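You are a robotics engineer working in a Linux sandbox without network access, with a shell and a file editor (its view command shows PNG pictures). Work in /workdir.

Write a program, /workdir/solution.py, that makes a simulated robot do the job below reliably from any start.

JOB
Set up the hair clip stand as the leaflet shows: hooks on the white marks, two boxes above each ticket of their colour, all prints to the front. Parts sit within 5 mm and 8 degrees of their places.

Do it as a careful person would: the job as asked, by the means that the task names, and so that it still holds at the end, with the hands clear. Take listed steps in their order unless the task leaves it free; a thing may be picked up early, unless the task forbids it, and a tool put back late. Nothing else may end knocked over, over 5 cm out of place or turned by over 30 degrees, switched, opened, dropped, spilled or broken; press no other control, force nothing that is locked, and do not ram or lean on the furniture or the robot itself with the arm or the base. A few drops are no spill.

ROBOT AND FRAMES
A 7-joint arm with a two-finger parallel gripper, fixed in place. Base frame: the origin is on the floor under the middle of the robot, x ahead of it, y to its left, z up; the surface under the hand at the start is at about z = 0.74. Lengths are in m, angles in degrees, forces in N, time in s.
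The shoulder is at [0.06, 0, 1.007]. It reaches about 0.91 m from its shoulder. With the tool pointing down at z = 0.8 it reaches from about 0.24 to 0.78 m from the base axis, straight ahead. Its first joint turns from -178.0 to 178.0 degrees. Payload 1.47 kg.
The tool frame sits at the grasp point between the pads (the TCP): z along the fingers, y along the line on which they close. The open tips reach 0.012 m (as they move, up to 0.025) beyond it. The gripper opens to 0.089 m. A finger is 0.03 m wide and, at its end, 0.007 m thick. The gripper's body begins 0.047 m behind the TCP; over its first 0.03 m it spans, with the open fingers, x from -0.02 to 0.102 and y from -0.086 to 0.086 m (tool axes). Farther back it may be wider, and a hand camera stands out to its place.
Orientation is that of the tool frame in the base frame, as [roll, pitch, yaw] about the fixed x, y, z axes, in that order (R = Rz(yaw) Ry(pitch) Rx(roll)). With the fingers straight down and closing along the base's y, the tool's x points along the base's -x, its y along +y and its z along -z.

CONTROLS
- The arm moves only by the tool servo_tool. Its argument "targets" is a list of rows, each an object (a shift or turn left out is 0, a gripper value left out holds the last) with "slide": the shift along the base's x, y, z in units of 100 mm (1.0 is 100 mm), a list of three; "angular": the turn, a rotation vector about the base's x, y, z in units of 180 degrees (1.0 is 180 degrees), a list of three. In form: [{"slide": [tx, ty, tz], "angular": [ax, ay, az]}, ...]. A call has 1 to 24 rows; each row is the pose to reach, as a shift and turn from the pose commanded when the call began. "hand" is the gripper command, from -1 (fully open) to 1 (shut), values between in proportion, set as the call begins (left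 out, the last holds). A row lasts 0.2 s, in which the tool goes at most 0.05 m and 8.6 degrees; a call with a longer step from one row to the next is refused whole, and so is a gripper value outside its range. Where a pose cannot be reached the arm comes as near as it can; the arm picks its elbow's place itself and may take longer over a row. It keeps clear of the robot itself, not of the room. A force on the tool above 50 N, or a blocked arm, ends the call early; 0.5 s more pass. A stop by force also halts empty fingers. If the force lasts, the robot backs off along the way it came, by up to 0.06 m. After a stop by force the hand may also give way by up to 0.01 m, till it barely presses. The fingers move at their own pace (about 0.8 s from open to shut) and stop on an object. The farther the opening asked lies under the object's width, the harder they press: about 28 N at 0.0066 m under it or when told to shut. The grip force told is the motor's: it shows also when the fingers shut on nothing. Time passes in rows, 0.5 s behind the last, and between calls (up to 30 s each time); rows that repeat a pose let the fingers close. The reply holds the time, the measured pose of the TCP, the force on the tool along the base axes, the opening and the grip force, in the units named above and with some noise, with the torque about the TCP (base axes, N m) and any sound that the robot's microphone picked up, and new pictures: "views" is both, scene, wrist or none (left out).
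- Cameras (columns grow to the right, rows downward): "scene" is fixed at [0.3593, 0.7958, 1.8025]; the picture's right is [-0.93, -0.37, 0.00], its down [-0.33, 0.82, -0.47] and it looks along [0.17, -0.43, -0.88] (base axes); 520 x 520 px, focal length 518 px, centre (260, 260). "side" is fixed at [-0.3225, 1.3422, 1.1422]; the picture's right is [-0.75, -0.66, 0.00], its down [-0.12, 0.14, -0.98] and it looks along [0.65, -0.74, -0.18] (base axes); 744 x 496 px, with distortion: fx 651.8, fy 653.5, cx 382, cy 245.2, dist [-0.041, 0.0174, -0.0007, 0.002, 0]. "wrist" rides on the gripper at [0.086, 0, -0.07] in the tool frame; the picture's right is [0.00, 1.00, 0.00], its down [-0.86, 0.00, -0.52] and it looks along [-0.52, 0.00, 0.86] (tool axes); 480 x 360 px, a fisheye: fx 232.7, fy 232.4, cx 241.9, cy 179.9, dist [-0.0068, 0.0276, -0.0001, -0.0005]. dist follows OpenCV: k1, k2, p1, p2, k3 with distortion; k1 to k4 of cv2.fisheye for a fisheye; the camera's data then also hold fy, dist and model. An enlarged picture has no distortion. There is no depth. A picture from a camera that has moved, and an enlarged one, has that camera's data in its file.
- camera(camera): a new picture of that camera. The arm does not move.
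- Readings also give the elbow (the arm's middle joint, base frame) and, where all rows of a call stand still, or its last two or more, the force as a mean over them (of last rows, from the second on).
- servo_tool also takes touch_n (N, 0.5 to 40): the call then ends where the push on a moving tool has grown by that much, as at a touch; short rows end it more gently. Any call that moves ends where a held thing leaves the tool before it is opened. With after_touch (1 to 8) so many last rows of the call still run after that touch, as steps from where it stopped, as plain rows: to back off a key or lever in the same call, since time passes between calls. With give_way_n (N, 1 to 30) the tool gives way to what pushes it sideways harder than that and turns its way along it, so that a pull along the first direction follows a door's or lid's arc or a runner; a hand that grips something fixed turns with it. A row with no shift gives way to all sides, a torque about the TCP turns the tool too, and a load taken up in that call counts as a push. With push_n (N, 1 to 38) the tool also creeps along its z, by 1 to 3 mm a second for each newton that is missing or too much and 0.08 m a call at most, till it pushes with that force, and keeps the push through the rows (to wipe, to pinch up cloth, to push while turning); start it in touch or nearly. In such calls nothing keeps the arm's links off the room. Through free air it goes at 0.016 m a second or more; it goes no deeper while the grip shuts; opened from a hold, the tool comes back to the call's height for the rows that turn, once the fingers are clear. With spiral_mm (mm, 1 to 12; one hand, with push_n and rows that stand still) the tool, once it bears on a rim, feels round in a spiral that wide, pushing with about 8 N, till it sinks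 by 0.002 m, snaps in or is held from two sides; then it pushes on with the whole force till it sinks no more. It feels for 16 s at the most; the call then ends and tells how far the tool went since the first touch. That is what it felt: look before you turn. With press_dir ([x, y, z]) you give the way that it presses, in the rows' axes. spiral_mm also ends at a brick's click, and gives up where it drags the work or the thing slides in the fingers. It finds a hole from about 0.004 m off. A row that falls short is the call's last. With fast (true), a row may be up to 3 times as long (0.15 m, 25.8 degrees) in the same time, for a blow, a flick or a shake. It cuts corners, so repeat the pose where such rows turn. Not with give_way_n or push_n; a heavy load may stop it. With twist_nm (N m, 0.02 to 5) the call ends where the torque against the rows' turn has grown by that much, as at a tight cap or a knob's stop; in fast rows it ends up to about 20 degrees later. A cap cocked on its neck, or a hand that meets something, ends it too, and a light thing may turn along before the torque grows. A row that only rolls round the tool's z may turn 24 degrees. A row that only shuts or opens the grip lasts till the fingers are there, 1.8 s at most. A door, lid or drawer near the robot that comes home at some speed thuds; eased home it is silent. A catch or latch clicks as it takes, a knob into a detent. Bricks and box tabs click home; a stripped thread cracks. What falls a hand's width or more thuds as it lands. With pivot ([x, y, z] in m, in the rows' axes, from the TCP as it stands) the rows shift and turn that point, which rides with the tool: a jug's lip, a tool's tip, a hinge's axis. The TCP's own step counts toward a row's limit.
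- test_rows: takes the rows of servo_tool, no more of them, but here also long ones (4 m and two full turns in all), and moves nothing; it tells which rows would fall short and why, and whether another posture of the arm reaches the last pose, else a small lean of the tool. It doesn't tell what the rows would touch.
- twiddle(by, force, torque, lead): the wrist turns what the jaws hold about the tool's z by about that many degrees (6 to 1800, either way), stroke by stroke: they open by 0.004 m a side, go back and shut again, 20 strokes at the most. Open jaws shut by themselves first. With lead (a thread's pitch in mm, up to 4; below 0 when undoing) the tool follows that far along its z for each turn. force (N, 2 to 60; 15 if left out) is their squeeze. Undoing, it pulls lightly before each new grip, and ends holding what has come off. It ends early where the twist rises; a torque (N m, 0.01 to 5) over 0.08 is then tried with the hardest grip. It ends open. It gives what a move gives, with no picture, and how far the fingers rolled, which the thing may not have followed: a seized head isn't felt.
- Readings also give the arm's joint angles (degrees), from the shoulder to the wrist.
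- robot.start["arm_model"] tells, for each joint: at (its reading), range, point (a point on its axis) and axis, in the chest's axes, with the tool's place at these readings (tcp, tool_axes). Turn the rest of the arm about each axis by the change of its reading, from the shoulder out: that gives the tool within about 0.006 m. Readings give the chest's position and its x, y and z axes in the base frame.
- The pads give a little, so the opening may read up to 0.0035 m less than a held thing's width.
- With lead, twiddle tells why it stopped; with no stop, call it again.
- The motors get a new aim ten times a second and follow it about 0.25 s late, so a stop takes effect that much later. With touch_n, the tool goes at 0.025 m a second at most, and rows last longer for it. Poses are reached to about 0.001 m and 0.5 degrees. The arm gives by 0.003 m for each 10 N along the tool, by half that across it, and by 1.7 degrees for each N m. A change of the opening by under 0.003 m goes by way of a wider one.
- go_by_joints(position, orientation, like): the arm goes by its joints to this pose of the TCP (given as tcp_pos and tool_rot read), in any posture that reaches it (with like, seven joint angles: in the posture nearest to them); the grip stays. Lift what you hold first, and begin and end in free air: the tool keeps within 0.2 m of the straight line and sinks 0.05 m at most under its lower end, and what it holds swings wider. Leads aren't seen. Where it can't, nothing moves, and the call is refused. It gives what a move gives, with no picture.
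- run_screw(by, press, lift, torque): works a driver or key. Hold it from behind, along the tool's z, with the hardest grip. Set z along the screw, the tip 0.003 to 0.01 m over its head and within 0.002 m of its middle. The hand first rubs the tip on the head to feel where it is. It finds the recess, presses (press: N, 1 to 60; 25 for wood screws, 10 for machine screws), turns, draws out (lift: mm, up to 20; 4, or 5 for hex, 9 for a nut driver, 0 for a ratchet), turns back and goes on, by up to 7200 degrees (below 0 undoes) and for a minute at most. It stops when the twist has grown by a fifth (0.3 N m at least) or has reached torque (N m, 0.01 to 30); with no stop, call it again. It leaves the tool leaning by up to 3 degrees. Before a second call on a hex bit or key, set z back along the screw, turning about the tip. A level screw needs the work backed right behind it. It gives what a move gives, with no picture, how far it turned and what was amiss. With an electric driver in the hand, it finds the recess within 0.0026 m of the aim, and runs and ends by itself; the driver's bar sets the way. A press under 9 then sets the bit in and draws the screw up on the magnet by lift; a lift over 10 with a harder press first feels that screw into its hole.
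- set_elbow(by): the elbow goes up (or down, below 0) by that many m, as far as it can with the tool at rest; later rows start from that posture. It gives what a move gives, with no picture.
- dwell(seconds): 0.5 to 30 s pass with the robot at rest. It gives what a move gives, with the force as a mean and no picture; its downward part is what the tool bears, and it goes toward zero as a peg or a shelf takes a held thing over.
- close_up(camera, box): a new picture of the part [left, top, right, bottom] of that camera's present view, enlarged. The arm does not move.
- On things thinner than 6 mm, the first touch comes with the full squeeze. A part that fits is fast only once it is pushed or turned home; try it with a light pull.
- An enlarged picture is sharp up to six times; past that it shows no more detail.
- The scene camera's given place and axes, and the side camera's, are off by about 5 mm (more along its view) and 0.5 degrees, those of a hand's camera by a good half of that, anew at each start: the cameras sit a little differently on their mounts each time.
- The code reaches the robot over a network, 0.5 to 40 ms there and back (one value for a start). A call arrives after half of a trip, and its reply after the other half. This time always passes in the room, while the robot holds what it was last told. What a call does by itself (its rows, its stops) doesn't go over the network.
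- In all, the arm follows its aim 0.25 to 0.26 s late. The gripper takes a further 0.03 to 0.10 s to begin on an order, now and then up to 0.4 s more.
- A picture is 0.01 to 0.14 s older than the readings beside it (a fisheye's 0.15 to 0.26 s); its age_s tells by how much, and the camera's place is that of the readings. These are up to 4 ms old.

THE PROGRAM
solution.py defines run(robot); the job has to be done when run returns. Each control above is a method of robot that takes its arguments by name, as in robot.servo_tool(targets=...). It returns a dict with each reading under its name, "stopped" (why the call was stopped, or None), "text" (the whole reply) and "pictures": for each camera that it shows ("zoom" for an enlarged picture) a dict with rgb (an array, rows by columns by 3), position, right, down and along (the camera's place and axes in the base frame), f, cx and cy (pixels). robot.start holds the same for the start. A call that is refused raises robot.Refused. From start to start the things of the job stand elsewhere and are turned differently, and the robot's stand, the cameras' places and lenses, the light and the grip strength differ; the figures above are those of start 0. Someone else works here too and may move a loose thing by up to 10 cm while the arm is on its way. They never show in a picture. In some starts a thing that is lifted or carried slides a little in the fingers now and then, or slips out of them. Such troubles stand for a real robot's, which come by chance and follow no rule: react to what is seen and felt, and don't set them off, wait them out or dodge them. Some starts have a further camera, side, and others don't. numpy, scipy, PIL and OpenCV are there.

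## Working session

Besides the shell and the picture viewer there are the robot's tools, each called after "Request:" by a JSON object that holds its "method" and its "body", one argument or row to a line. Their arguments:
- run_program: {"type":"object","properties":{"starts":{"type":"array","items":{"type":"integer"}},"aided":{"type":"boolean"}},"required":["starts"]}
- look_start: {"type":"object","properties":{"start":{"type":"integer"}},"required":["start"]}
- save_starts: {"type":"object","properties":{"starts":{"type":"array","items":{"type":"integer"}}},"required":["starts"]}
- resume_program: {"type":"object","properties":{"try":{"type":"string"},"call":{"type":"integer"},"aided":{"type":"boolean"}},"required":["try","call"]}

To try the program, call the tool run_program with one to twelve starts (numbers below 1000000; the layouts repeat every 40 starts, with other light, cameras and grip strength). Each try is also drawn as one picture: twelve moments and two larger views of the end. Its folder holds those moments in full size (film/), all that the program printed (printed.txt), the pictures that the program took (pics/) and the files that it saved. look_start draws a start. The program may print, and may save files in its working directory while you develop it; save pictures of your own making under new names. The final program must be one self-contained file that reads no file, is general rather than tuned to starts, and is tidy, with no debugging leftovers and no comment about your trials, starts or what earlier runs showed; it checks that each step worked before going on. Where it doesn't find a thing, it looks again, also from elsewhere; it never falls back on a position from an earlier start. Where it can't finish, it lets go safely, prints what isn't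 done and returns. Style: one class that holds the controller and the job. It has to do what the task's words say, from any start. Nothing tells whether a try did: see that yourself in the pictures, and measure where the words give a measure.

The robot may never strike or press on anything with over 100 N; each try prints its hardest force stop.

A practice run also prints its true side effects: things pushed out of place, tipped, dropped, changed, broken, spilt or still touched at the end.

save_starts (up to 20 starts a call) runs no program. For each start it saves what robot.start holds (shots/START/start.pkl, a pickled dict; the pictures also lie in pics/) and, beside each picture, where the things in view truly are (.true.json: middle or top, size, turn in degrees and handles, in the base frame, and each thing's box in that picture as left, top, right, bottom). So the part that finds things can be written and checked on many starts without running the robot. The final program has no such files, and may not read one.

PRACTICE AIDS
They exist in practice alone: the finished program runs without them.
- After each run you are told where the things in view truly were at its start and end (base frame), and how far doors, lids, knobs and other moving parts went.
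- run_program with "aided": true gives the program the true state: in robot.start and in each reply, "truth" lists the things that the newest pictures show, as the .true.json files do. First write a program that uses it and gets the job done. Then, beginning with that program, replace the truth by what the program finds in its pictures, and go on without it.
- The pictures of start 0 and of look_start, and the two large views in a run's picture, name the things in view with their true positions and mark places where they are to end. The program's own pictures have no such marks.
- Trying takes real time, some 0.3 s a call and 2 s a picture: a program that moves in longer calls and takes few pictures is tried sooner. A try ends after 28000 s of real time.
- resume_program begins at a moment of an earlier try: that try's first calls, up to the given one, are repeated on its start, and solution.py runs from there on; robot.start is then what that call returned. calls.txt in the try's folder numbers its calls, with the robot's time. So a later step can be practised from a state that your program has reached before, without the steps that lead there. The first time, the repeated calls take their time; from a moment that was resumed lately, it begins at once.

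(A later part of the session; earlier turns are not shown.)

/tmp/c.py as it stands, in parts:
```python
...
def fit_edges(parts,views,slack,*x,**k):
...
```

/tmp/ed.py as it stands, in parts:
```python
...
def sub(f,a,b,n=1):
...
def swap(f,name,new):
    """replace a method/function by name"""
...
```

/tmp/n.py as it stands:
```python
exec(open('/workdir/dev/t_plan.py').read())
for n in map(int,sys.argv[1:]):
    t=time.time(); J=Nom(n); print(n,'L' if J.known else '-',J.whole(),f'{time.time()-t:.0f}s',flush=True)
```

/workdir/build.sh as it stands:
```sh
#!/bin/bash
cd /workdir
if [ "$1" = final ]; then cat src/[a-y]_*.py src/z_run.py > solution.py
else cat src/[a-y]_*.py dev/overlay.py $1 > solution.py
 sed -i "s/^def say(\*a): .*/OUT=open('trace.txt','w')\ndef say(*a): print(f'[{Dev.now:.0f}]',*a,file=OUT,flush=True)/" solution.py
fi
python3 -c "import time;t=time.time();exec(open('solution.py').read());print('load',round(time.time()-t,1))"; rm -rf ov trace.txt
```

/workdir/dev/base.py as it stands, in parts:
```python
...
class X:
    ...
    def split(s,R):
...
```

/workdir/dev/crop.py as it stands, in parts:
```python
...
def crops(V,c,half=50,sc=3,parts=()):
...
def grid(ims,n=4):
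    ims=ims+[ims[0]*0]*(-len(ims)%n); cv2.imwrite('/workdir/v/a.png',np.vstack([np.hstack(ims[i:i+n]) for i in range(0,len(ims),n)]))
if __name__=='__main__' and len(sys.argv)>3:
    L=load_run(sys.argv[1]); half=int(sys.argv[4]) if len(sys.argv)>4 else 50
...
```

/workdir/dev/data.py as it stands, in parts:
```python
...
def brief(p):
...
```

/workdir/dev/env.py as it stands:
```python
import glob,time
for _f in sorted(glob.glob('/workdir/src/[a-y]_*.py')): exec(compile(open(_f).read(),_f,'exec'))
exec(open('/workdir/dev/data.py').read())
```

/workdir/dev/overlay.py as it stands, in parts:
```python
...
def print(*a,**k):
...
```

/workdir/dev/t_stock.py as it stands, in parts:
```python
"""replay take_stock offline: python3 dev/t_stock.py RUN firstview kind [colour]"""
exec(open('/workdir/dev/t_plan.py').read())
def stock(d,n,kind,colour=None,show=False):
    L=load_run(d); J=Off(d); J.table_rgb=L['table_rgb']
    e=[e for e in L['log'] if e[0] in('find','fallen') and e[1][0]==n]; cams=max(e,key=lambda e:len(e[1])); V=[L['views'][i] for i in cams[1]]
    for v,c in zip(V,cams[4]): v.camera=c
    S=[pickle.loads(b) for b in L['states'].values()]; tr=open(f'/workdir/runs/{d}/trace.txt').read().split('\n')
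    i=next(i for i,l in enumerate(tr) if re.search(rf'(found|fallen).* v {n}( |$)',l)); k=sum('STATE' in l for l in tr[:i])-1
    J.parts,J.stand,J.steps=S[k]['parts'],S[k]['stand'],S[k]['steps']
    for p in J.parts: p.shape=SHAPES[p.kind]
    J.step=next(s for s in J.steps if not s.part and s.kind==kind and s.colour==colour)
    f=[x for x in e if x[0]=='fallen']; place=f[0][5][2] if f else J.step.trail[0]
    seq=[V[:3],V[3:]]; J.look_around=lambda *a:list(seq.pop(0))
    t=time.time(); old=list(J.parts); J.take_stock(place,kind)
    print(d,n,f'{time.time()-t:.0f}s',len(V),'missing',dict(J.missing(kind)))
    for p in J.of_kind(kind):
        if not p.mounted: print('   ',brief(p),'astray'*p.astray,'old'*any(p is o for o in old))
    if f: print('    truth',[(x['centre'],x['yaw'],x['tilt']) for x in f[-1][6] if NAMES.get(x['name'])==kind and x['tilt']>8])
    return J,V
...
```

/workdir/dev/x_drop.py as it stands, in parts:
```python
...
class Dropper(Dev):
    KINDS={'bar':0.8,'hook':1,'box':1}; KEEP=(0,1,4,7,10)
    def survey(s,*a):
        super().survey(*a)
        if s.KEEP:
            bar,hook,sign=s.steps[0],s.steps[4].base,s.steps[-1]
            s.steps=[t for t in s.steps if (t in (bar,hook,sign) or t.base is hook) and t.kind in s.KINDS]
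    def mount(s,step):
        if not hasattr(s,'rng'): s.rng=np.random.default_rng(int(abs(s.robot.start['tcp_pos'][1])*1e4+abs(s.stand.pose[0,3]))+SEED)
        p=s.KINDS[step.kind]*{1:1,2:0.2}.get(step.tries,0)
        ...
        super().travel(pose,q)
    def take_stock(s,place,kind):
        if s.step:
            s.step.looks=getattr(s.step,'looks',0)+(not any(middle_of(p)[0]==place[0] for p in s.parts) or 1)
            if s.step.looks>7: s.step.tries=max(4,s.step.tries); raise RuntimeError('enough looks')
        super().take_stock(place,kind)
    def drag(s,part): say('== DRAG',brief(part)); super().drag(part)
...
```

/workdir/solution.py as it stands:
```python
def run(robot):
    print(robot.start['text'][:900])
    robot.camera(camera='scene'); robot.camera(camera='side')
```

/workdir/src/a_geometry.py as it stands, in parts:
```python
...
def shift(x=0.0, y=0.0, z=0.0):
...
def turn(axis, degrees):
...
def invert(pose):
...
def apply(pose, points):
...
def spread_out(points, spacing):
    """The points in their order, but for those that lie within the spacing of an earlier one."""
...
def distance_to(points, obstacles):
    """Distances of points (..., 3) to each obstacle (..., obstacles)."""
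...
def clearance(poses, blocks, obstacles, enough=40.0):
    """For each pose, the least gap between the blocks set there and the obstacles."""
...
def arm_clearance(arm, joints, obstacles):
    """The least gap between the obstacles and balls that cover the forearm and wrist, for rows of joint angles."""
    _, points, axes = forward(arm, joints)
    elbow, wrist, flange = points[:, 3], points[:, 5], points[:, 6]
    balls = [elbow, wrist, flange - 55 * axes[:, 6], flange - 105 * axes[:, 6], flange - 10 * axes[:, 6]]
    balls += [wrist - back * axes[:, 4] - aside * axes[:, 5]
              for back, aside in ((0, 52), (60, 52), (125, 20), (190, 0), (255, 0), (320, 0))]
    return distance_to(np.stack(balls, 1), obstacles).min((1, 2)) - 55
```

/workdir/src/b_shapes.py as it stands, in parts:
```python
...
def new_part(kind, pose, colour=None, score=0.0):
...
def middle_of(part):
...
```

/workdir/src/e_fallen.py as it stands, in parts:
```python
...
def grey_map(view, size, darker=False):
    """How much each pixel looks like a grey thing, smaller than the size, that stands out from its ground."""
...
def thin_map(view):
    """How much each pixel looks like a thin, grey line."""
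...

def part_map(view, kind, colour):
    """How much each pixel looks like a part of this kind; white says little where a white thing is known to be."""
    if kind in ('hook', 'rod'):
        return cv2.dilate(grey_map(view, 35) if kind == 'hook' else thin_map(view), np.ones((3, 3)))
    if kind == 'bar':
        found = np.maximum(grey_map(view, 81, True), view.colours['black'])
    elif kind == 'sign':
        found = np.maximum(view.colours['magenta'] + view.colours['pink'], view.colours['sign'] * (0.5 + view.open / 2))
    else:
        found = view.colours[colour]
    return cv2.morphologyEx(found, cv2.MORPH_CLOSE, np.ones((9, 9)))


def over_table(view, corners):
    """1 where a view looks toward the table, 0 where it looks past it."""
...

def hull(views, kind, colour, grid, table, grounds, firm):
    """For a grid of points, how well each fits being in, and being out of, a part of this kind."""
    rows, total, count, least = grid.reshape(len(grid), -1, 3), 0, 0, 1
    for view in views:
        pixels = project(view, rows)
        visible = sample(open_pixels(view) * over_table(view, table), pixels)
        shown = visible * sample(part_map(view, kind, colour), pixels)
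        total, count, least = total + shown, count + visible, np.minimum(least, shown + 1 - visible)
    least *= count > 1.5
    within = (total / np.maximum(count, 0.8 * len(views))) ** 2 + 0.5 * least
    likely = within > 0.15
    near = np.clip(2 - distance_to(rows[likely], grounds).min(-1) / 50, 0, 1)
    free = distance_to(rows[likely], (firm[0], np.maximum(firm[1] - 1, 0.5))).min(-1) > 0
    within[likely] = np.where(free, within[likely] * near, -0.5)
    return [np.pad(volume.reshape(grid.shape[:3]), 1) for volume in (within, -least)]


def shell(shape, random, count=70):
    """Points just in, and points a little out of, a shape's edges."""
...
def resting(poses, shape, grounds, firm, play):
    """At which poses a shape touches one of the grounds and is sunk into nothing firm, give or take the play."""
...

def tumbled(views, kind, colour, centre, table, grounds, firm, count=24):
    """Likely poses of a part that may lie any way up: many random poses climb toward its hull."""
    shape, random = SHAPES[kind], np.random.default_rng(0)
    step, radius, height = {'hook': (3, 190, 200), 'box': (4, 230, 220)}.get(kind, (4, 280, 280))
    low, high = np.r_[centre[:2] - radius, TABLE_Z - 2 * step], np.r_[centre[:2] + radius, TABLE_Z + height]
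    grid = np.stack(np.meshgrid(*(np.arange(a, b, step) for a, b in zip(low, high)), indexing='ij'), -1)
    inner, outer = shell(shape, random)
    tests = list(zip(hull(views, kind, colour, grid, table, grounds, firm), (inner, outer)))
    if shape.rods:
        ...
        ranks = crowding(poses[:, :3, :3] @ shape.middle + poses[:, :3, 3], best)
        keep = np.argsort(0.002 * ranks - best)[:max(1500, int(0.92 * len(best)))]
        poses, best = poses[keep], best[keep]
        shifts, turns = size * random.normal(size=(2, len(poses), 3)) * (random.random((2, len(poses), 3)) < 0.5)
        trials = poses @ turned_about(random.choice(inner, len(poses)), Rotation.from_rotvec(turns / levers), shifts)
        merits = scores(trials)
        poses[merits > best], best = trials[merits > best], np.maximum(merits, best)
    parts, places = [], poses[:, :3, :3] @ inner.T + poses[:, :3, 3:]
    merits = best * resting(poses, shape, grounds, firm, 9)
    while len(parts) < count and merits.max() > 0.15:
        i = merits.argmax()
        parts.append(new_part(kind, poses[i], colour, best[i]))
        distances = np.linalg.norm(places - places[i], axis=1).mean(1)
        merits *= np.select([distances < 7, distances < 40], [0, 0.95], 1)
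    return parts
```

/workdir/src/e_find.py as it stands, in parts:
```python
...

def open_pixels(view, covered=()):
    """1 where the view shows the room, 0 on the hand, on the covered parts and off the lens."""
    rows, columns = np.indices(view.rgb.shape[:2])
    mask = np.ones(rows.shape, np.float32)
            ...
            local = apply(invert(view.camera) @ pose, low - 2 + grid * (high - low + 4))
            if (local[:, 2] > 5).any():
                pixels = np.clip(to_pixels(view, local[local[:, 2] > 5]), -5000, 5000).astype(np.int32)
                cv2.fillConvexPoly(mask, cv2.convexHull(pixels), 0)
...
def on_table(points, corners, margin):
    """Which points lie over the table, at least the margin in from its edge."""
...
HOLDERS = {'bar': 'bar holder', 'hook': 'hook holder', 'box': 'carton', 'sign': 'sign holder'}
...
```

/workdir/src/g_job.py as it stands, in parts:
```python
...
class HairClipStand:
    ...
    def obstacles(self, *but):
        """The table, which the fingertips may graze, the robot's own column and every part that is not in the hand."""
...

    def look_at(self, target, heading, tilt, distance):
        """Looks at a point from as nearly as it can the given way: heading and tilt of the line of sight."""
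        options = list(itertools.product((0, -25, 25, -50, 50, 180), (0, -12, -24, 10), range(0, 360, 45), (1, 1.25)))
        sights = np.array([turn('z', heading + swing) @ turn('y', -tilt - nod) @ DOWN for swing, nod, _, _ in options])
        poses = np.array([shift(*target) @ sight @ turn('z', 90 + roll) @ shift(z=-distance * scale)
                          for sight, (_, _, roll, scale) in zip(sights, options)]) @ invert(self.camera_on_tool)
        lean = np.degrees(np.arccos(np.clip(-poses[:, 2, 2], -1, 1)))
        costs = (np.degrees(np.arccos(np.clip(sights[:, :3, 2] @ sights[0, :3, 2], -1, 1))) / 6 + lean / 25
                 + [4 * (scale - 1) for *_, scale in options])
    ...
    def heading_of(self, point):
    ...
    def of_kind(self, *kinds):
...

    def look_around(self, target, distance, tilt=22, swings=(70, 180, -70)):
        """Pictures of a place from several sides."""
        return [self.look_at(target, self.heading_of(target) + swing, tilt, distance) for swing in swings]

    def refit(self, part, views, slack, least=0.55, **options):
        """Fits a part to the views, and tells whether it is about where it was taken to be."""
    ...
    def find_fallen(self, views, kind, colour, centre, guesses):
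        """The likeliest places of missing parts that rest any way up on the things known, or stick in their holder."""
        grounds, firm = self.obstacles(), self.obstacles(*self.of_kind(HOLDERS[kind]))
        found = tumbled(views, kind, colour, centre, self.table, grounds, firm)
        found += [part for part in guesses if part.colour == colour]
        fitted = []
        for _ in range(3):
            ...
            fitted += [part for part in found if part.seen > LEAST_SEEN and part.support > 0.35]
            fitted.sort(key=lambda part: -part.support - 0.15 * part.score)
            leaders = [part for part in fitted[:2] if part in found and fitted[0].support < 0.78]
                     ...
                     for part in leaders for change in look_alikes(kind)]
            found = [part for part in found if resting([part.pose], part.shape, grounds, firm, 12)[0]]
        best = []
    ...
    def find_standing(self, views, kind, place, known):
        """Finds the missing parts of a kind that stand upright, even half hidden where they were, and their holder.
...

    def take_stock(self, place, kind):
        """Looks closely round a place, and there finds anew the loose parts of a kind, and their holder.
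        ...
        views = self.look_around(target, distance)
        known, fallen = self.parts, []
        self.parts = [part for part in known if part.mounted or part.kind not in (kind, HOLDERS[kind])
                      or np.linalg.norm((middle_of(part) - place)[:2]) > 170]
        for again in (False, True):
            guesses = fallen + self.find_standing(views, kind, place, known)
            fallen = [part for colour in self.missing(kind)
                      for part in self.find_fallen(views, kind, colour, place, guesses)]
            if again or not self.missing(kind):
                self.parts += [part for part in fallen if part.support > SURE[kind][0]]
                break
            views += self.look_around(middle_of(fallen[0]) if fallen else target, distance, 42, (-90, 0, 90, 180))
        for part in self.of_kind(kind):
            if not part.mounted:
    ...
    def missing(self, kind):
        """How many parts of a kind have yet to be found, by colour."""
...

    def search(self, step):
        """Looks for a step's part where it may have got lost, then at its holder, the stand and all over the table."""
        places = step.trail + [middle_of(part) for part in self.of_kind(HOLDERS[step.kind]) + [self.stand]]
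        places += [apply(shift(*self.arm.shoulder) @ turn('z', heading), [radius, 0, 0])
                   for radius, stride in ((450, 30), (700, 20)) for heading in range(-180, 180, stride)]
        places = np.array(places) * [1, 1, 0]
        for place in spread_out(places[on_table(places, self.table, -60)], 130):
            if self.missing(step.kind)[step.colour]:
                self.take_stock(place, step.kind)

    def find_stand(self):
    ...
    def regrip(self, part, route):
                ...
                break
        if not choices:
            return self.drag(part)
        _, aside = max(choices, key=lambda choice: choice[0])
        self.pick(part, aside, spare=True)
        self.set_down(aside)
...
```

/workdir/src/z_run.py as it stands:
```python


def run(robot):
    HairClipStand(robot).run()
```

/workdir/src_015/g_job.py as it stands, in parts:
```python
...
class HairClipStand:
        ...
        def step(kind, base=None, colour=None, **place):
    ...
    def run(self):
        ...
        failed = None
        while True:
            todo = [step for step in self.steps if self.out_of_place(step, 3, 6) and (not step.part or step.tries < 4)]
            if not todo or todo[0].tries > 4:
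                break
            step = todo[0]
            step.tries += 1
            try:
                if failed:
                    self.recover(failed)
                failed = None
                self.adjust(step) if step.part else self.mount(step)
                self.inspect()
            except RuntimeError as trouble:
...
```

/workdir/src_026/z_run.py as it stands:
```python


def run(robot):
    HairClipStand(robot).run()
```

View /workdir/v/a.png

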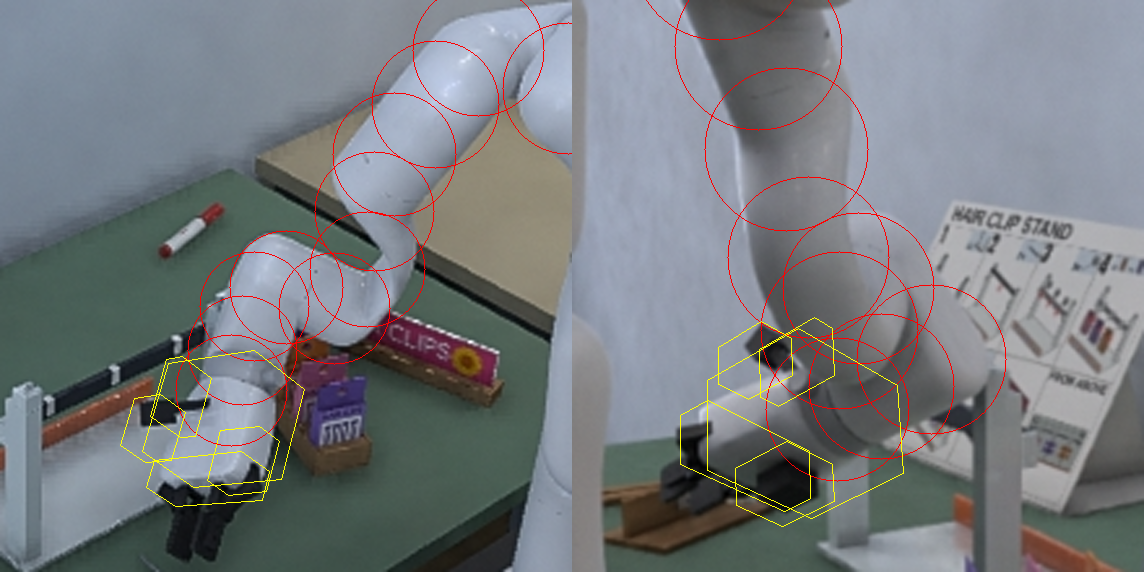

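```bash
cd /workdir; python3 - <<'E'
exec(open('dev/ed.py').read())
sub('src/a_geometry.py','''    balls = [elbow, wrist, flange - 55 * axes[:, 6], flange - 105 * axes[:, 6], flange - 10 * axes[:, 6]]
''','''    balls = [elbow, wrist] + [flange - back * axes[:, 6] for back in (10, 55, 98)]
''')
sub('src/a_geometry.py','((0, 52), (60, 52),','((0, 56), (60, 54),')
sub('src/g_job.py','''    def look_at(self, target, heading, tilt, distance):
        """Looks at a point from as nearly as it can the given way: heading and tilt of the line of sight."""
''','''    def look_at(self, target, heading, tilt, distance, high=0):
        """Looks at a point from as nearly as it can the given way: heading and tilt of the line of sight.

        The point comes to lie `high` degrees above the middle of the picture, away from the fingers.
        """
''')
sub('src/g_job.py','''                          for sight, (_, _, roll, scale) in zip(sights, options)]) @ invert(self.camera_on_tool)
''','''                          for sight, (_, _, roll, scale) in zip(sights, options)])
        poses = poses @ turn('x', -high) @ invert(self.camera_on_tool)
''')
swap('src/g_job.py','look_around','''    def look_around(self, target, distance, tilt=22, swings=(70, 180, -70)):
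        """Pictures of a place from several sides, which differ with each try at a step."""
        heading, high = self.heading_of(target) + (25 * (self.step.tries % 3 - 1) if self.step else 0), 12 * bool(self.step)
        return [self.look_at(target, heading + swing, tilt, distance, high) for swing in swings]
''')
sub('src/g_job.py','''key=lambda part: -part.support - 0.15 * part.score)''','''key=lambda part: 12 / part.seen - part.support - 0.15 * part.score)''')
sub('src/g_job.py','''    def take_stock(self, place, kind):''','''    def take_stock(self, place, kind, likely=True):''')
sub('src/g_job.py','''        known, fallen = self.parts, []
''','''        known, fallen, foci = self.parts, [], []
''')
sub('src/g_job.py','''        for again in (False, True):
            guesses = fallen + self.find_standing(views, kind, place, known)
            fallen = [part for colour in self.missing(kind)
                      for part in self.find_fallen(views, kind, colour, place, guesses)]
            if again or not self.missing(kind):
                self.parts += [part for part in fallen if part.support > SURE[kind][0]]
                break
            views += self.look_around(middle_of(fallen[0]) if fallen else target, distance, 42, (-90, 0, 90, 180))
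''','''        while True:
            guesses = fallen + self.find_standing(views, kind, place, known)
            fallen = [part for colour in self.missing(kind)
                      for part in self.find_fallen(views, kind, colour, place, guesses)]
            self.parts += [part for part in fallen if foci and part.support > SURE[kind][0]]
            points = [middle_of(part) for part in fallen if part.support > 0.55 or likely] + [target] * likely
            points = [point for point in points if all(np.linalg.norm(point - focus) > 60 for focus in foci)]
            if not self.missing(kind) or not points or len(foci) == 2:
                break
            foci.append(points[0])
            views = views[:3] + self.look_around(foci[-1], distance, 42, (-90, 0, 90, 180))
''')
swap('src/g_job.py','search','''    def search(self, step):
        """Looks for a step's part where it may have got lost, then at its holder, the stand and all over the table."""
        likely = step.trail + [middle_of(part) for part in self.of_kind(HOLDERS[step.kind]) + [self.stand]]
        places = [apply(shift(*self.arm.shoulder) @ turn('z', heading), [radius, 0, 0])
                  for radius, stride in ((450, 30), (700, 20)) for heading in range(-180, 180, stride)]
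        places = np.array(likely + sorted(places, key=lambda place: np.linalg.norm(place - likely[0]))) * [1, 1, 0]
        for number, place in enumerate(spread_out(places[on_table(places, self.table, -60)], 130)):
            if self.missing(step.kind)[step.colour]:
                self.take_stock(place, step.kind, number < len(likely))
''')
sub('src/g_job.py','''        if not choices:
            raise RuntimeError(f'no {step.kind} was found')
''','''        if not choices:
            step.tries += 2
            raise RuntimeError(f'no {step.kind} was found')
''')
sub('dev/x_drop.py','def take_stock(s,place,kind):','def take_stock(s,place,kind,*a):')
sub('dev/x_drop.py','super().take_stock(place,kind)','super().take_stock(place,kind,*a)')
sub('dev/t_stock.py','J.look_around=lambda *a:list(seq.pop(0))','J.look_around=lambda *a:list(seq.pop(0)) if seq else V[3:]')
E
export OMP_NUM_THREADS=1 OPENBLAS_NUM_THREADS=1
python3 dev/t_tumble.py hook 030/33:57 030/14:71 030/14:78 030/14:85 | cut -c1-200
```

```text
030/33:57 3 7s top 0.80 near [] | s=0.67 d=101 tilt 36/90
030/33:57 7 10s top 0.47 near [] | s=0.56 d=7 tilt 101/90
030/14:71 3 4s top 0.65 near [] |
030/14:71 7 5s top 0.62 near [] |
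030/14:78 3 3s top 0.81 near [] |
030/14:78 7 5s top 0.70 near [] |
030/14:85 3 5s top 0.84 near [(5, np.float32(0.67)), (13, np.float32(0.67))] | s=0.80 d=6 tilt 95/90
030/14:85 7 5s top 0.98 near [(0, np.float32(0.98)), (1, np.float32(0.91))] | s=0.81 d=2 tilt 93/90
```

```bash
cd /workdir; cat > /tmp/c2.py <<'E'
exec(open('/workdir/dev/t_stock.py').read().replace("__name__=='__main__'","0"))
exec(open('/workdir/dev/crop.py').read().split('\n',2)[2].replace("__name__=='__main__'","0"))
_t=tumbled; A=[]
def tumbled(*a,**k):
    r=_t(*a,**k); A.append((a,[(brief(p),round(float(p.score),2)) for p in r],r)); return r
J,V=stock('030_start33',57,'hook'); c=np.array([527,278,798.])
(views,kind,colour,centre,table,grounds,firm),B,R=A[0]
for b,p in list(zip(B,R))[:6]: print(b[0][:50],b[1],brief(p))
for yaw in (-3,177):
    pose=turn('z',yaw)@turn('x',-90); pose=shift(*c-apply(pose,SHAPES['hook'].middle))@pose
    p=new_part('hook',pose); fit_edges([p],views,TUMBLED,J.parts); print('truth',brief(p))
    inner,outer=shell(p.shape,np.random.default_rng(0)); rod=np.linspace(ROD[0],ROD[1],15)
    H=lambda k,P,i:hull(views,k,colour,apply(p.pose,P)[None,None],table,grounds,firm)[i][1,1,1:-1]
    print(H('hook',inner,0).mean(),H('hook',outer,1).mean(),H('rod',rod,0))
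ims=crops(views,c,50,3,[p])
M=[[part_map(v,k,None) for v in views] for k in('hook','rod')]
for m in M:
    for v,x in zip(views,m): v.rgb=np.dstack([(np.clip(x,0,1)*255).astype(np.uint8)]*3)
    ims+=crops(views,c,50,3)
grid(ims,3)
E
python3 /tmp/c2.py | cut -c1-150
```

```text
030_start33 57 33s 7 missing {None: 1}
    hook [423.7 538.9 774.5] [  0.1  -0.3 -10.8] s=0.88/364  old
    hook [315.2 559.1 773.8] [ -0.3   0.2 -10.5] s=0.78/311  old
    truth [([0.527, 0.278, 0.798], -3.0, 90)]
hook [472.6 335.6 863.2] [-161.3  -16.6   85.5] s= 0.8 hook [471.5 334.5 864.5] [-162.7  -13.7   86.3] s=0.52/143
hook [448.1 341.2 855.7] [-120.4   30.7  -70.6] s= 0.78 hook [447.7 339.7 854. ] [-123.9   15.4  -85.4] s=0.32/205
hook [529.8 353.4 801.4] [-97.8   9.1 166.1] s=0.0 0.78 hook [532.2 353.  796.7] [-92.5  11.  173.8] s=0.37/157
hook [387.7 343.3 857. ] [-124.6   26.7  -76.1] s= 0.78 hook [387.1 346.1 858.3] [-126.8   29.5  -81.1] s=0.67/3
hook [430.  341.1 818.4] [ -90.9    2.8 -163.3] s= 0.77 hook [431.4 342.8 817.7] [ -88.3   -3.4 -163.7] s=0.40/215
hook [476.4 336.2 856.7] [147.6  -9.5  86.1] s=0.0 0.8 hook [476.  335.9 858.1] [147.4 -13.5  86. ] s=0.61/214
truth hook [528.5 277.3 798.1] [-91.  -1.  -1.] s=0.69/320
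1.1215508 -0.37724596 [0.05 0.1  0.25 0.31 0.29 0.26 0.28 0.38 0.35 0.35 0.34 0.31 0.27 0.28 0.41]
truth hook [527.4 278.  799.4] [-91.4  -0.1 171.4] s=0.52/342
1.0349591 -0.36751792 [0.87 0.21 0.11 0.11 0.11 0.1  0.1  0.11 0.11 0.13 0.11 0.12 0.27 0.33 0.12]
```

View /workdir/v/a.png

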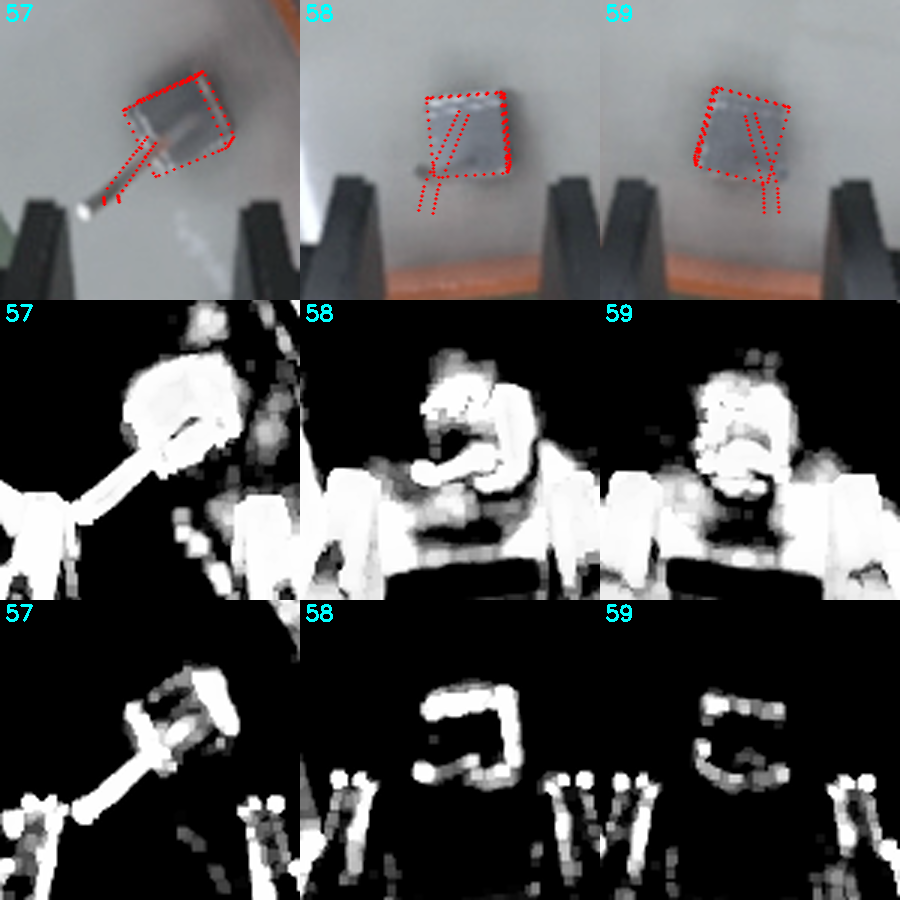

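```bash
cd /workdir; python3 - <<'E'
exec(open('dev/ed.py').read())
sub('src/e_find.py','''def open_pixels(view, covered=()):
    """1 where the view shows the room, 0 on the hand, on the covered parts and off the lens."""
''','''def open_pixels(view, covered=(), widest=np.inf):
    """1 where the view shows the room, 0 on the hand, off the lens and on the covered parts' blocks up to a width."""
''')
sub('src/e_find.py','''            if (local[:, 2] > 5).any():
''','''            if (local[:, 2] > 5).any() and np.median(high - low) < widest:
''')
sub('src/e_fallen.py','''def part_map(view, kind, colour):
    """How much each pixel looks like a part of this kind; white says little where a white thing is known to be."""
    if kind in ('hook', 'rod'):
        return cv2.dilate(grey_map(view, 35) if kind == 'hook' else thin_map(view), np.ones((3, 3)))
''','''def part_map(view, kind, colour, known):
    """How much each pixel looks like a part of this kind; grey and white say little where known things show."""
    if kind in ('hook', 'rod'):
        found = cv2.dilate(grey_map(view, 35) if kind == 'hook' else thin_map(view), np.ones((3, 3)))
        return found * (0.4 + 0.6 * open_pixels(view, [part for part in known if part.kind != 'hook holder'], 65))
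''')
sub('src/e_fallen.py','def hull(views, kind, colour, grid, table, grounds, firm):','def hull(views, kind, colour, grid, scene):')
sub('src/e_fallen.py','over_table(view, table), pixels)','over_table(view, scene.table), pixels)')
sub('src/e_fallen.py','part_map(view, kind, colour), pixels)','part_map(view, kind, colour, scene.parts), pixels)')
sub('src/e_fallen.py','distance_to(rows[likely], grounds)','distance_to(rows[likely], scene.grounds)')
sub('src/e_fallen.py','(firm[0], np.maximum(firm[1] - 1, 0.5))','(scene.firm[0], np.maximum(scene.firm[1] - 1, 0.5))')
swap('src/e_fallen.py','resting','''def resting(poses, shape, scene, play):
    """At which poses a shape touches one of the grounds and is sunk into nothing firm, give or take the play."""
    gaps, room = (clearance(poses, shape.body, obstacles, 13) for obstacles in (scene.grounds, scene.firm))
    return (gaps < play) & (room > -play)
''')
sub('src/e_fallen.py','def tumbled(views, kind, colour, centre, table, grounds, firm, count=24):','def tumbled(views, kind, colour, centre, scene, count=24):')
sub('src/e_fallen.py','grid, table, grounds, firm)','grid, scene)',2)
sub('src/e_fallen.py','resting(poses, shape, grounds, firm, 9)','resting(poses, shape, scene, 9)')
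sub('src/g_job.py','''        grounds, firm = self.obstacles(), self.obstacles(*self.of_kind(HOLDERS[kind]))
        found = tumbled(views, kind, colour, centre, self.table, grounds, firm)
        found += [part for part in guesses if part.colour == colour]
''','''        scene = Record(table=self.table, parts=self.parts, grounds=self.obstacles(),
                       firm=self.obstacles(*self.of_kind(HOLDERS[kind])))
        found = tumbled(views, kind, colour, centre, scene) + [part for part in guesses if part.colour == colour]
''')
sub('src/g_job.py','part.shape, grounds, firm, ','part.shape, scene, ',2)
E
export OMP_NUM_THREADS=1 OPENBLAS_NUM_THREADS=1
python3 dev/t_tumble.py hook 030/33:57 029/23:76 029/23:104 029/0:33 026/32:50 > /tmp/o1 2>&1 &
python3 dev/t_tumble.py hook 021/15:73 021/15:232 028/20:48 030/14:44 030/14:85 > /tmp/o2 2>&1; wait; cat /tmp/o1 /tmp/o2 | sed 's/np.float32//g' | cut -c1-170 | head -50
```

```text
030/33:57 3 7s top 0.75 near [] | s=0.70 d=2 tilt 91/90
030/33:57 7 10s top 0.41 near [(9, (0.31)), (21, (0.26))] | s=0.52 d=4 tilt 89/90
029/23:76 3 7s top 0.56 near [] | s=0.68 d=12 tilt 29/11
029/23:76 7 12s top 0.51 near [(0, (0.51)), (1, (0.5))] | s=0.77 d=1 tilt 11/11
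029/23:104 3 7s top 0.69 near [] | s=0.74 d=2 tilt 14/11
029/23:104 7 12s top 0.50 near [(4, (0.45)), (7, (0.45))] | s=0.73 d=1 tilt 11/11
029/0:33 3 4s top 0.56 near [] | s=0.47 d=71 tilt 107/166
029/0:33 7 5s top 0.60 near [(7, (0.56))] | s=0.76 d=2 tilt 167/166
026/32:50 3 3s top 0.82 near [(1, (0.82)), (12, (0.77))] | s=0.83 d=4 tilt 39/38
026/32:50 7 5s top 0.73 near [(0, (0.73)), (1, (0.65))] | s=0.79 d=2 tilt 37/38
021/15:73 3 4s top 0.76 near [(0, (0.76)), (1, (0.75))] | s=0.78 d=1 tilt 162/163
021/15:73 7 5s top 0.75 near [(0, (0.75)), (4, (0.73))] | s=0.77 d=1 tilt 162/163
021/15:232 3 6s top 0.72 near [(6, (0.66))] | s=0.77 d=2 tilt 172/173
021/15:232 7 12s top 0.77 near [(0, (0.77)), (1, (0.77))] | s=0.70 d=2 tilt 172/173
028/20:48 3 4s top 1.04 near [(0, (1.04)), (1, (1.01))] | s=0.79 d=0 tilt 11/12
028/20:48 7 5s top 0.98 near [(0, (0.98)), (2, (0.93))] | s=0.78 d=1 tilt 11/12
030/14:44 3 6s top 0.84 near [(1, (0.84)), (2, (0.81))] | s=0.67 d=9 tilt 26/90
030/14:44 7 10s top 0.87 near [(2, (0.84)), (4, (0.66))] | s=0.74 d=1 tilt 90/90
030/14:85 3 4s top 0.76 near [(3, (0.61)), (11, (0.69))] | s=0.87 d=2 tilt 95/90
030/14:85 7 5s top 0.87 near [(0, (0.87)), (1, (0.86))] | s=0.81 d=2 tilt 93/90
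```

```bash
cd /workdir; export OMP_NUM_THREADS=1 OPENBLAS_NUM_THREADS=1
(python3 /tmp/n.py $(seq 0 19) > /tmp/o1 2>&1 &
python3 /tmp/n.py $(seq 20 39) > /tmp/o2 2>&1; wait); cat /tmp/o1 /tmp/o2 | python3 -c "
import sys,re
for l in sys.stdin:
    x=re.findall(r'\[[^\]]*\](?:s-?\d+)?(?:m[\d.]+)?',l); odd=[f'{i}:{t}' for i,t in enumerate(x) if ',' in t or 'm' in t or 's' in t or float(t[1:].split(']')[0] or 99)>7]
    if odd or 'FAIL' in l: print(l.split()[0],*odd,'FAIL'*('FAIL' in l))
"
```

```text
Still running in the background as job /tmp/bash_jobs.1000/0e002fc7327f (pid 9553).
```

```bash
cat /tmp/bash_jobs.1000/0e002fc7327f/stdout; cat /tmp/d.py
```

```text
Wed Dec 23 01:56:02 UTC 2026
3 3:[-25.0, 8.7] 
4 0:[11.8] 
5 0:[7.7] 
9 4:[1.3]s8 7:[2.2]s8 
10 8:[4.6, 2.9] 
11 0:[7.7] 
14 0:[13.3] 
16 0:[19.1] 
18 0:[28.9] 4:[2.8]s4 
19 0:[8.1] 
21 0:[20.2] 
26 4:[1.9]s-12 7:[3.8]s-8 
27 0:[13.3] 
28 0:[28.9] 
32 3:[9.0, 3.1] 
33 0:[12.5] 
34 3:[10.8, 3.0] 
37 0:[24.9, 0.8] 3:[7.6] 7:[4.6, 1.2] 
38 0:[9.7] 
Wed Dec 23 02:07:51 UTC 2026
exec(open('/workdir/dev/t_drop.py').read())
if __name__=='__main__':
    par=int(sys.argv[1]); names=sys.argv[3:]
    for n in range(par,int(sys.argv[2]),2):
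      for name in names:
        k,rest=LIE[name]; rng=np.random.default_rng(n+len(name))
        if k==2: k=rng.integers(1,4)
        if k==6: k=rng.integers(4,10)
        J=setup(n,k); st,p,w=drop2(J,k,rest,rng); nr=[x for x in near(J,p) if x[1]<25]
        if st.kind=='box': J.choose_swing(st)
        print(n,name,k,w,nr,J.sim(st),flush=True)
```

```bash
cd /workdir; sed -i "s/KINDS={'bar':0.8,'hook':1,'box':1}; KEEP=(0,1,4,7,10)/KINDS={'bar':0.3,'hook':0.8,'box':0.8,'sign':0.8}; KEEP=()/" dev/x_drop.py; ./build.sh dev/x_drop.py
```

```text
(no output)
```

Request:
{"method": "run_program", "body": {
  "starts": [31,35],
  "aided": true
}}

```text
start 31: the program ran to its end; ended at 1642 s after 914 calls; force stops 0; side effects: none; picture: runs/033_start31/film.png
truly, at the start (base frame, m): peg stand middle [0.484, 0.186, 0.85], turned -84.0 degrees; hook bar middle [0.44, 0.701, 0.751], turned 25.0 degrees; header sign middle [0.425, -0.236, 0.775], turned -159.0 degrees; bar hook middle [0.239, 0.485, 0.755], turned -117.0 degrees; hair clip box middle [0.418, -0.094, 0.794], turned -88.0 degrees; hair clip box middle [0.55, -0.09, 0.794], turned -88.0 degrees; bar hook middle [0.318, 0.456, 0.773], turned -3.0 degrees; hair clip box middle [0.374, -0.096, 0.794], turned -88.0 degrees; hair clip box middle [0.506, -0.091, 0.794], turned -88.0 degrees; bar hook middle [0.381, 0.418, 0.752], turned -7.0 degrees; hair clip box middle [0.462, -0.093, 0.794], turned -88.0 degrees; hair clip box middle [0.594, -0.088, 0.794], turned -88.0 degrees; hook holder middle [0.32, 0.486, 0.762], turned -3.0 degrees; bar holder middle [0.406, 0.59, 0.745], turned 0.0 degrees
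truly, at the end (base frame, m): peg stand middle [0.484, 0.186, 0.85], turned -84.0 degrees; hook bar middle [0.513, 0.189, 0.901], turned -84.0 degrees; header sign middle [0.538, 0.192, 0.971], turned -84.0 degrees; bar hook middle [0.465, 0.269, 0.898], turned -84.0 degrees; hair clip box middle [0.444, 0.267, 0.854], turned -85.0 degrees; hair clip box middle [0.468, 0.269, 0.853], turned -85.0 degrees; bar hook middle [0.481, 0.1, 0.898], turned -84.0 degrees; hair clip box middle [0.453, 0.184, 0.854], turned -85.0 degrees; hair clip box middle [0.475, 0.186, 0.853], turned -85.0 degrees; bar hook middle [0.473, 0.186, 0.898], turned -84.0 degrees; hair clip box middle [0.461, 0.098, 0.854], turned -84.0 degrees; hair clip box middle [0.483, 0.1, 0.853], turned -85.0 degrees; hook holder middle [0.32, 0.486, 0.762], turned -3.0 degrees
truly, parts that move: stapler arm turns from 0 (shut) to 9 (open) degrees: -0 at the start, -0 to -0 on the way, -0 at the end
DONE 1642s b1 h1 h4 h2 b2 b2 b1 b1 b3 b3 s2

start 35: the program ran to its end; ended at 1449 s after 697 calls; force stops 0; side effects: none; picture: runs/033_start35/film.png
truly, at the start (base frame, m): peg stand middle [0.562, 0.155, 0.85], turned 72.0 degrees; hook bar middle [0.54, 0.668, 0.751], turned 21.0 degrees; header sign middle [0.579, -0.281, 0.775], turned 178.0 degrees; bar hook middle [0.392, 0.389, 0.773], turned 10.0 degrees; hair clip box middle [0.467, -0.162, 0.794], turned -74.0 degrees; hair clip box middle [0.595, -0.126, 0.794], turned -74.0 degrees; bar hook middle [0.446, 0.398, 0.773], turned 10.0 degrees; hair clip box middle [0.425, -0.174, 0.794], turned -74.0 degrees; hair clip box middle [0.552, -0.138, 0.794], turned -74.0 degrees; bar hook middle [0.5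, 0.408, 0.773], turned 10.0 degrees; hair clip box middle [0.51, -0.15, 0.794], turned -74.0 degrees; hair clip box middle [0.637, -0.115, 0.794], turned -74.0 degrees; hook holder middle [0.441, 0.428, 0.762], turned 10.0 degrees; bar holder middle [0.506, 0.54, 0.745], turned 0.0 degrees
truly, at the end (base frame, m): peg stand middle [0.562, 0.155, 0.85], turned 72.0 degrees; hook bar middle [0.533, 0.163, 0.901], turned -108.0 degrees; header sign middle [0.51, 0.171, 0.971], turned 73.0 degrees; bar hook middle [0.392, 0.39, 0.773], turned 9.0 degrees; hair clip box middle [0.467, -0.162, 0.794], turned -74.0 degrees; hair clip box middle [0.595, -0.126, 0.794], turned -74.0 degrees; bar hook middle [0.629, 0.398, 0.788], turned 172.0 degrees; hair clip box middle [0.425, -0.174, 0.794], turned -74.0 degrees; hair clip box middle [0.552, -0.138, 0.794], turned -74.0 degrees; bar hook middle [0.5, 0.408, 0.773], turned 9.0 degrees; hair clip box middle [0.51, -0.15, 0.794], turned -74.0 degrees; hair clip box middle [0.637, -0.115, 0.794], turned -74.0 degrees; slotted carton middle [0.531, -0.144, 0.756], turned -74.0 degrees
GAVE UP hook over the purple ticket
GAVE UP rear purple box
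GAVE UP front purple box
GAVE UP hook over the pink ticket
GAVE UP rear pink box
GAVE UP front pink box
GAVE UP hook over the orange ticket
GAVE UP rear orange box
GAVE UP front orange box
DONE 1449s b3 h6 h6 h6 b6 b6 b6 b6 b6 b6 s3
```

```bash
cd /workdir; for s in 31; do echo "== $s"; grep -E "DROP|PRINT|REGRIP|DRAG|GAVE|stopped.*block" runs/033_start$s/trace.txt | grep -v slipped | cut -c1-110; done;  grep -E "DROP|PRINT|fallen|REGRIP|DRAG|TRUTH|hover|GAVE|stopped|plan cost|grip " runs/033_start35/trace.txt | cut -c1-150 | grep -A60 "DROP hook" | head -30
```

```text
== 31
[177] DROP hook lift 0.88
[238] DROP hook stage 0 0.93 at [-105.  -14.  323.]
[279] == REGRIP hook [325.1 263.7 751. ] [ 174.2    0.8 -178.3] s=0.81/1123
[354] == REGRIP hook [316.  263.1 754.6] [-179.1    1.5 -167.3] s=0.84/1101
[482] DROP hook stage 0 0.64 at [-94. -22. 275.]
[524] == REGRIP hook [459.6 279.  797.1] [-89.4  -0.1  -6.7] s=0.76/872
[524] == DRAG hook [459.6 279.  797.1] [-89.4  -0.1  -6.7] s=0.76/872
[591] == REGRIP hook [441.7 295.3 797.1] [-89.7   0.3  -7.4] s=0.76/961
[657] == REGRIP hook [279.2 310.2 786.9] [-89.9   0.2   1. ] s=0.80/954
[770] DROP box lift 0.59
[868] DROP box lift 0.68
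[1047] DROP box lift 0.77
[1084] == REGRIP box/pink [413.  -94.2 784.8] [-166.2    0.8  -88. ] s=0.79/470
[1108] PRINT the fingers did not close on the box
[1203] DROP box stage 0 0.17 at [275. -52. 208.]
[1240] == REGRIP box/orange [413.1 -96.1 779.4] [ 90.1   0.1 -85.9] s=0.83/1172
[1330] DROP box stage 0 0.33 at [371.  14. 229.]
[1364] == REGRIP box/orange [ 494.  -153.2  792.9] [-78.8  57.4  45.2] s=0.81/1050
[1501] DROP sign stage 0 0.79 at [102.  84. 346.]
[1540] == REGRIP sign [628.3 109.6 742. ] [-90.  -0. -92.] s=0.93/704
[264] DROP hook stage 0 0.58 at [145. 118. 302.]
[264]   TRUTH new bar hook [0.629, 0.398, 0.788] 172.0 90
[266] PRINT the hook slipped out of the fingers
[284] fallen hook [625.5 386.5 782. ] [-94.7 -24.3  83.8] s=0.83/182 c=0.44 ERR [-13.2   0.5   2.3] y172 t90 v 51 3
[312] fallen hook [628.9 397.4 788.3] [-89.6  -0.2 173.1] s=0.78/750 c=0.50 ERR [ 0.  -0.3  0.6] y172 t90 v 51 7
[312] == REGRIP hook [628.9 397.4 788.3] [-89.6  -0.2 173.1] s=0.78/750
[312] == DRAG hook [628.9 397.4 788.3] [-89.6  -0.2 173.1] s=0.78/750
[312] PRINT there is no way to get at the hook
[340] fallen hook [720.3 396.7 844.5] [ -2.5 -42.2  -1.3] s=0.54/287 c=0.76 ERR [105.6   1.7 -19.5] y172 t90 v 58 3
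[365] fallen hook [628.9 397.4 787.9] [-90.1  -0.1 172.3] s=0.82/866 c=0.67 ERR [0.1 0.1 0.6] y172 t90 v 58 7
[365] == REGRIP hook [628.9 397.4 787.9] [-90.1  -0.1 172.3] s=0.82/866
[365] == DRAG hook [628.9 397.4 787.9] [-90.1  -0.1 172.3] s=0.82/866
[365] PRINT there is no way to get at the hook
[399] fallen hook [629.  397.4 788.9] [-91.1  -0.2 172.2] s=0.82/364 c=0.68 ERR [-0.1 -0.9  0.6] y172 t90 v 71 3
[422] fallen hook [629.  397.3 788.5] [-90.2  -0.2 172.3] s=0.78/905 c=0.68 ERR [-0.1 -0.5  0.7] y172 t90 v 71 7
[422] == REGRIP hook [629.  397.3 788.5] [-90.2  -0.2 172.3] s=0.78/905
[422] == DRAG hook [629.  397.3 788.5] [-90.2  -0.2 172.3] s=0.78/905
[422] PRINT there is no way to get at the hook
[446] GAVE UP hook over the purple ticket
[446] GAVE UP rear purple box
[446] GAVE UP front purple box
[459] fallen hook [603.5 405.9 789.3] [-127.6    1.9   71.3] s=0.54/280 c=0.58 ERR [ -0.7 -17.3  20.3] y172 t90 v 84 3
[484] fallen hook [603.7 404.4 785.1] [-131.1   -1.9   72.5] s=0.46/883 c=0.58 ERR [ -1.6 -15.   21.5] y172 t90 v 84 7
[509] fallen hook [605.6 403.5 782.5] [-129.1    0.5   78.2] s=0.50/534 c=0.58 ERR [  0.7 -10.9  22.2] y172 t90 v 84 7
[535] fallen hook [686.9 315.5 835.4] [141.5  18.8 -94.1] s=0.75/119 c=0.51 ERR [ 58.7  -6.3 -94.5] y172 t90 v 95 3
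[558] fallen no hook v 95 7
[586] fallen hook [702.1 316.8 828.9] [125.7  16.  -91.4] s=0.62/231 c=0.29 ERR [ 65.1   5.9 -96.7] y172 t90 v 95 7
[607] fallen hook [629.1 397.4 789.3] [-90.6  -0.2 172.5] s=0.84/342 c=0.71 ERR [-0.1 -1.3  0.6] y172 t90 v 106 3
[627] fallen hook [629.  397.3 788.6] [-90.2  -0.  172.5] s=0.76/879 c=0.71 ERR [-0.1 -0.6  0.7] y172 t90 v 106 7
[627] == REGRIP hook [629.  397.3 788.6] [-90.2  -0.  172.5] s=0.76/879
```

```bash
cd /workdir; ls; wc -l src/*.py; cat build.sh; ls runs 2>/dev/null | tail -5
```

```text
__pycache__
build.sh
dev
layouts.py
pics
runs
shots
solution.py
src
src_015
src_019
src_026
start0
v
   210 src/a_geometry.py
   118 src/b_shapes.py
    43 src/c_vision.py
   121 src/d_fit.py
   142 src/e_fallen.py
   225 src/e_find.py
   211 src/f_grips.py
   986 src/g_job.py
     4 src/z_run.py
  2060 total
#!/bin/bash
cd /workdir
if [ "$1" = final ]; then cat src/[a-y]_*.py src/z_run.py > solution.py
else cat src/[a-y]_*.py dev/overlay.py $1 > solution.py
 sed -i "s/^def say(\*a): .*/OUT=open('trace.txt','w')\ndef say(*a): print(f'[{Dev.now:.0f}]',*a,file=OUT,flush=True)/" solution.py
fi
python3 -c "import time;t=time.time();exec(open('solution.py').read());print('load',round(time.time()-t,1))"; rm -rf ov trace.txt
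030_start39
031_start14
032_start14
033_start31
033_start35
```

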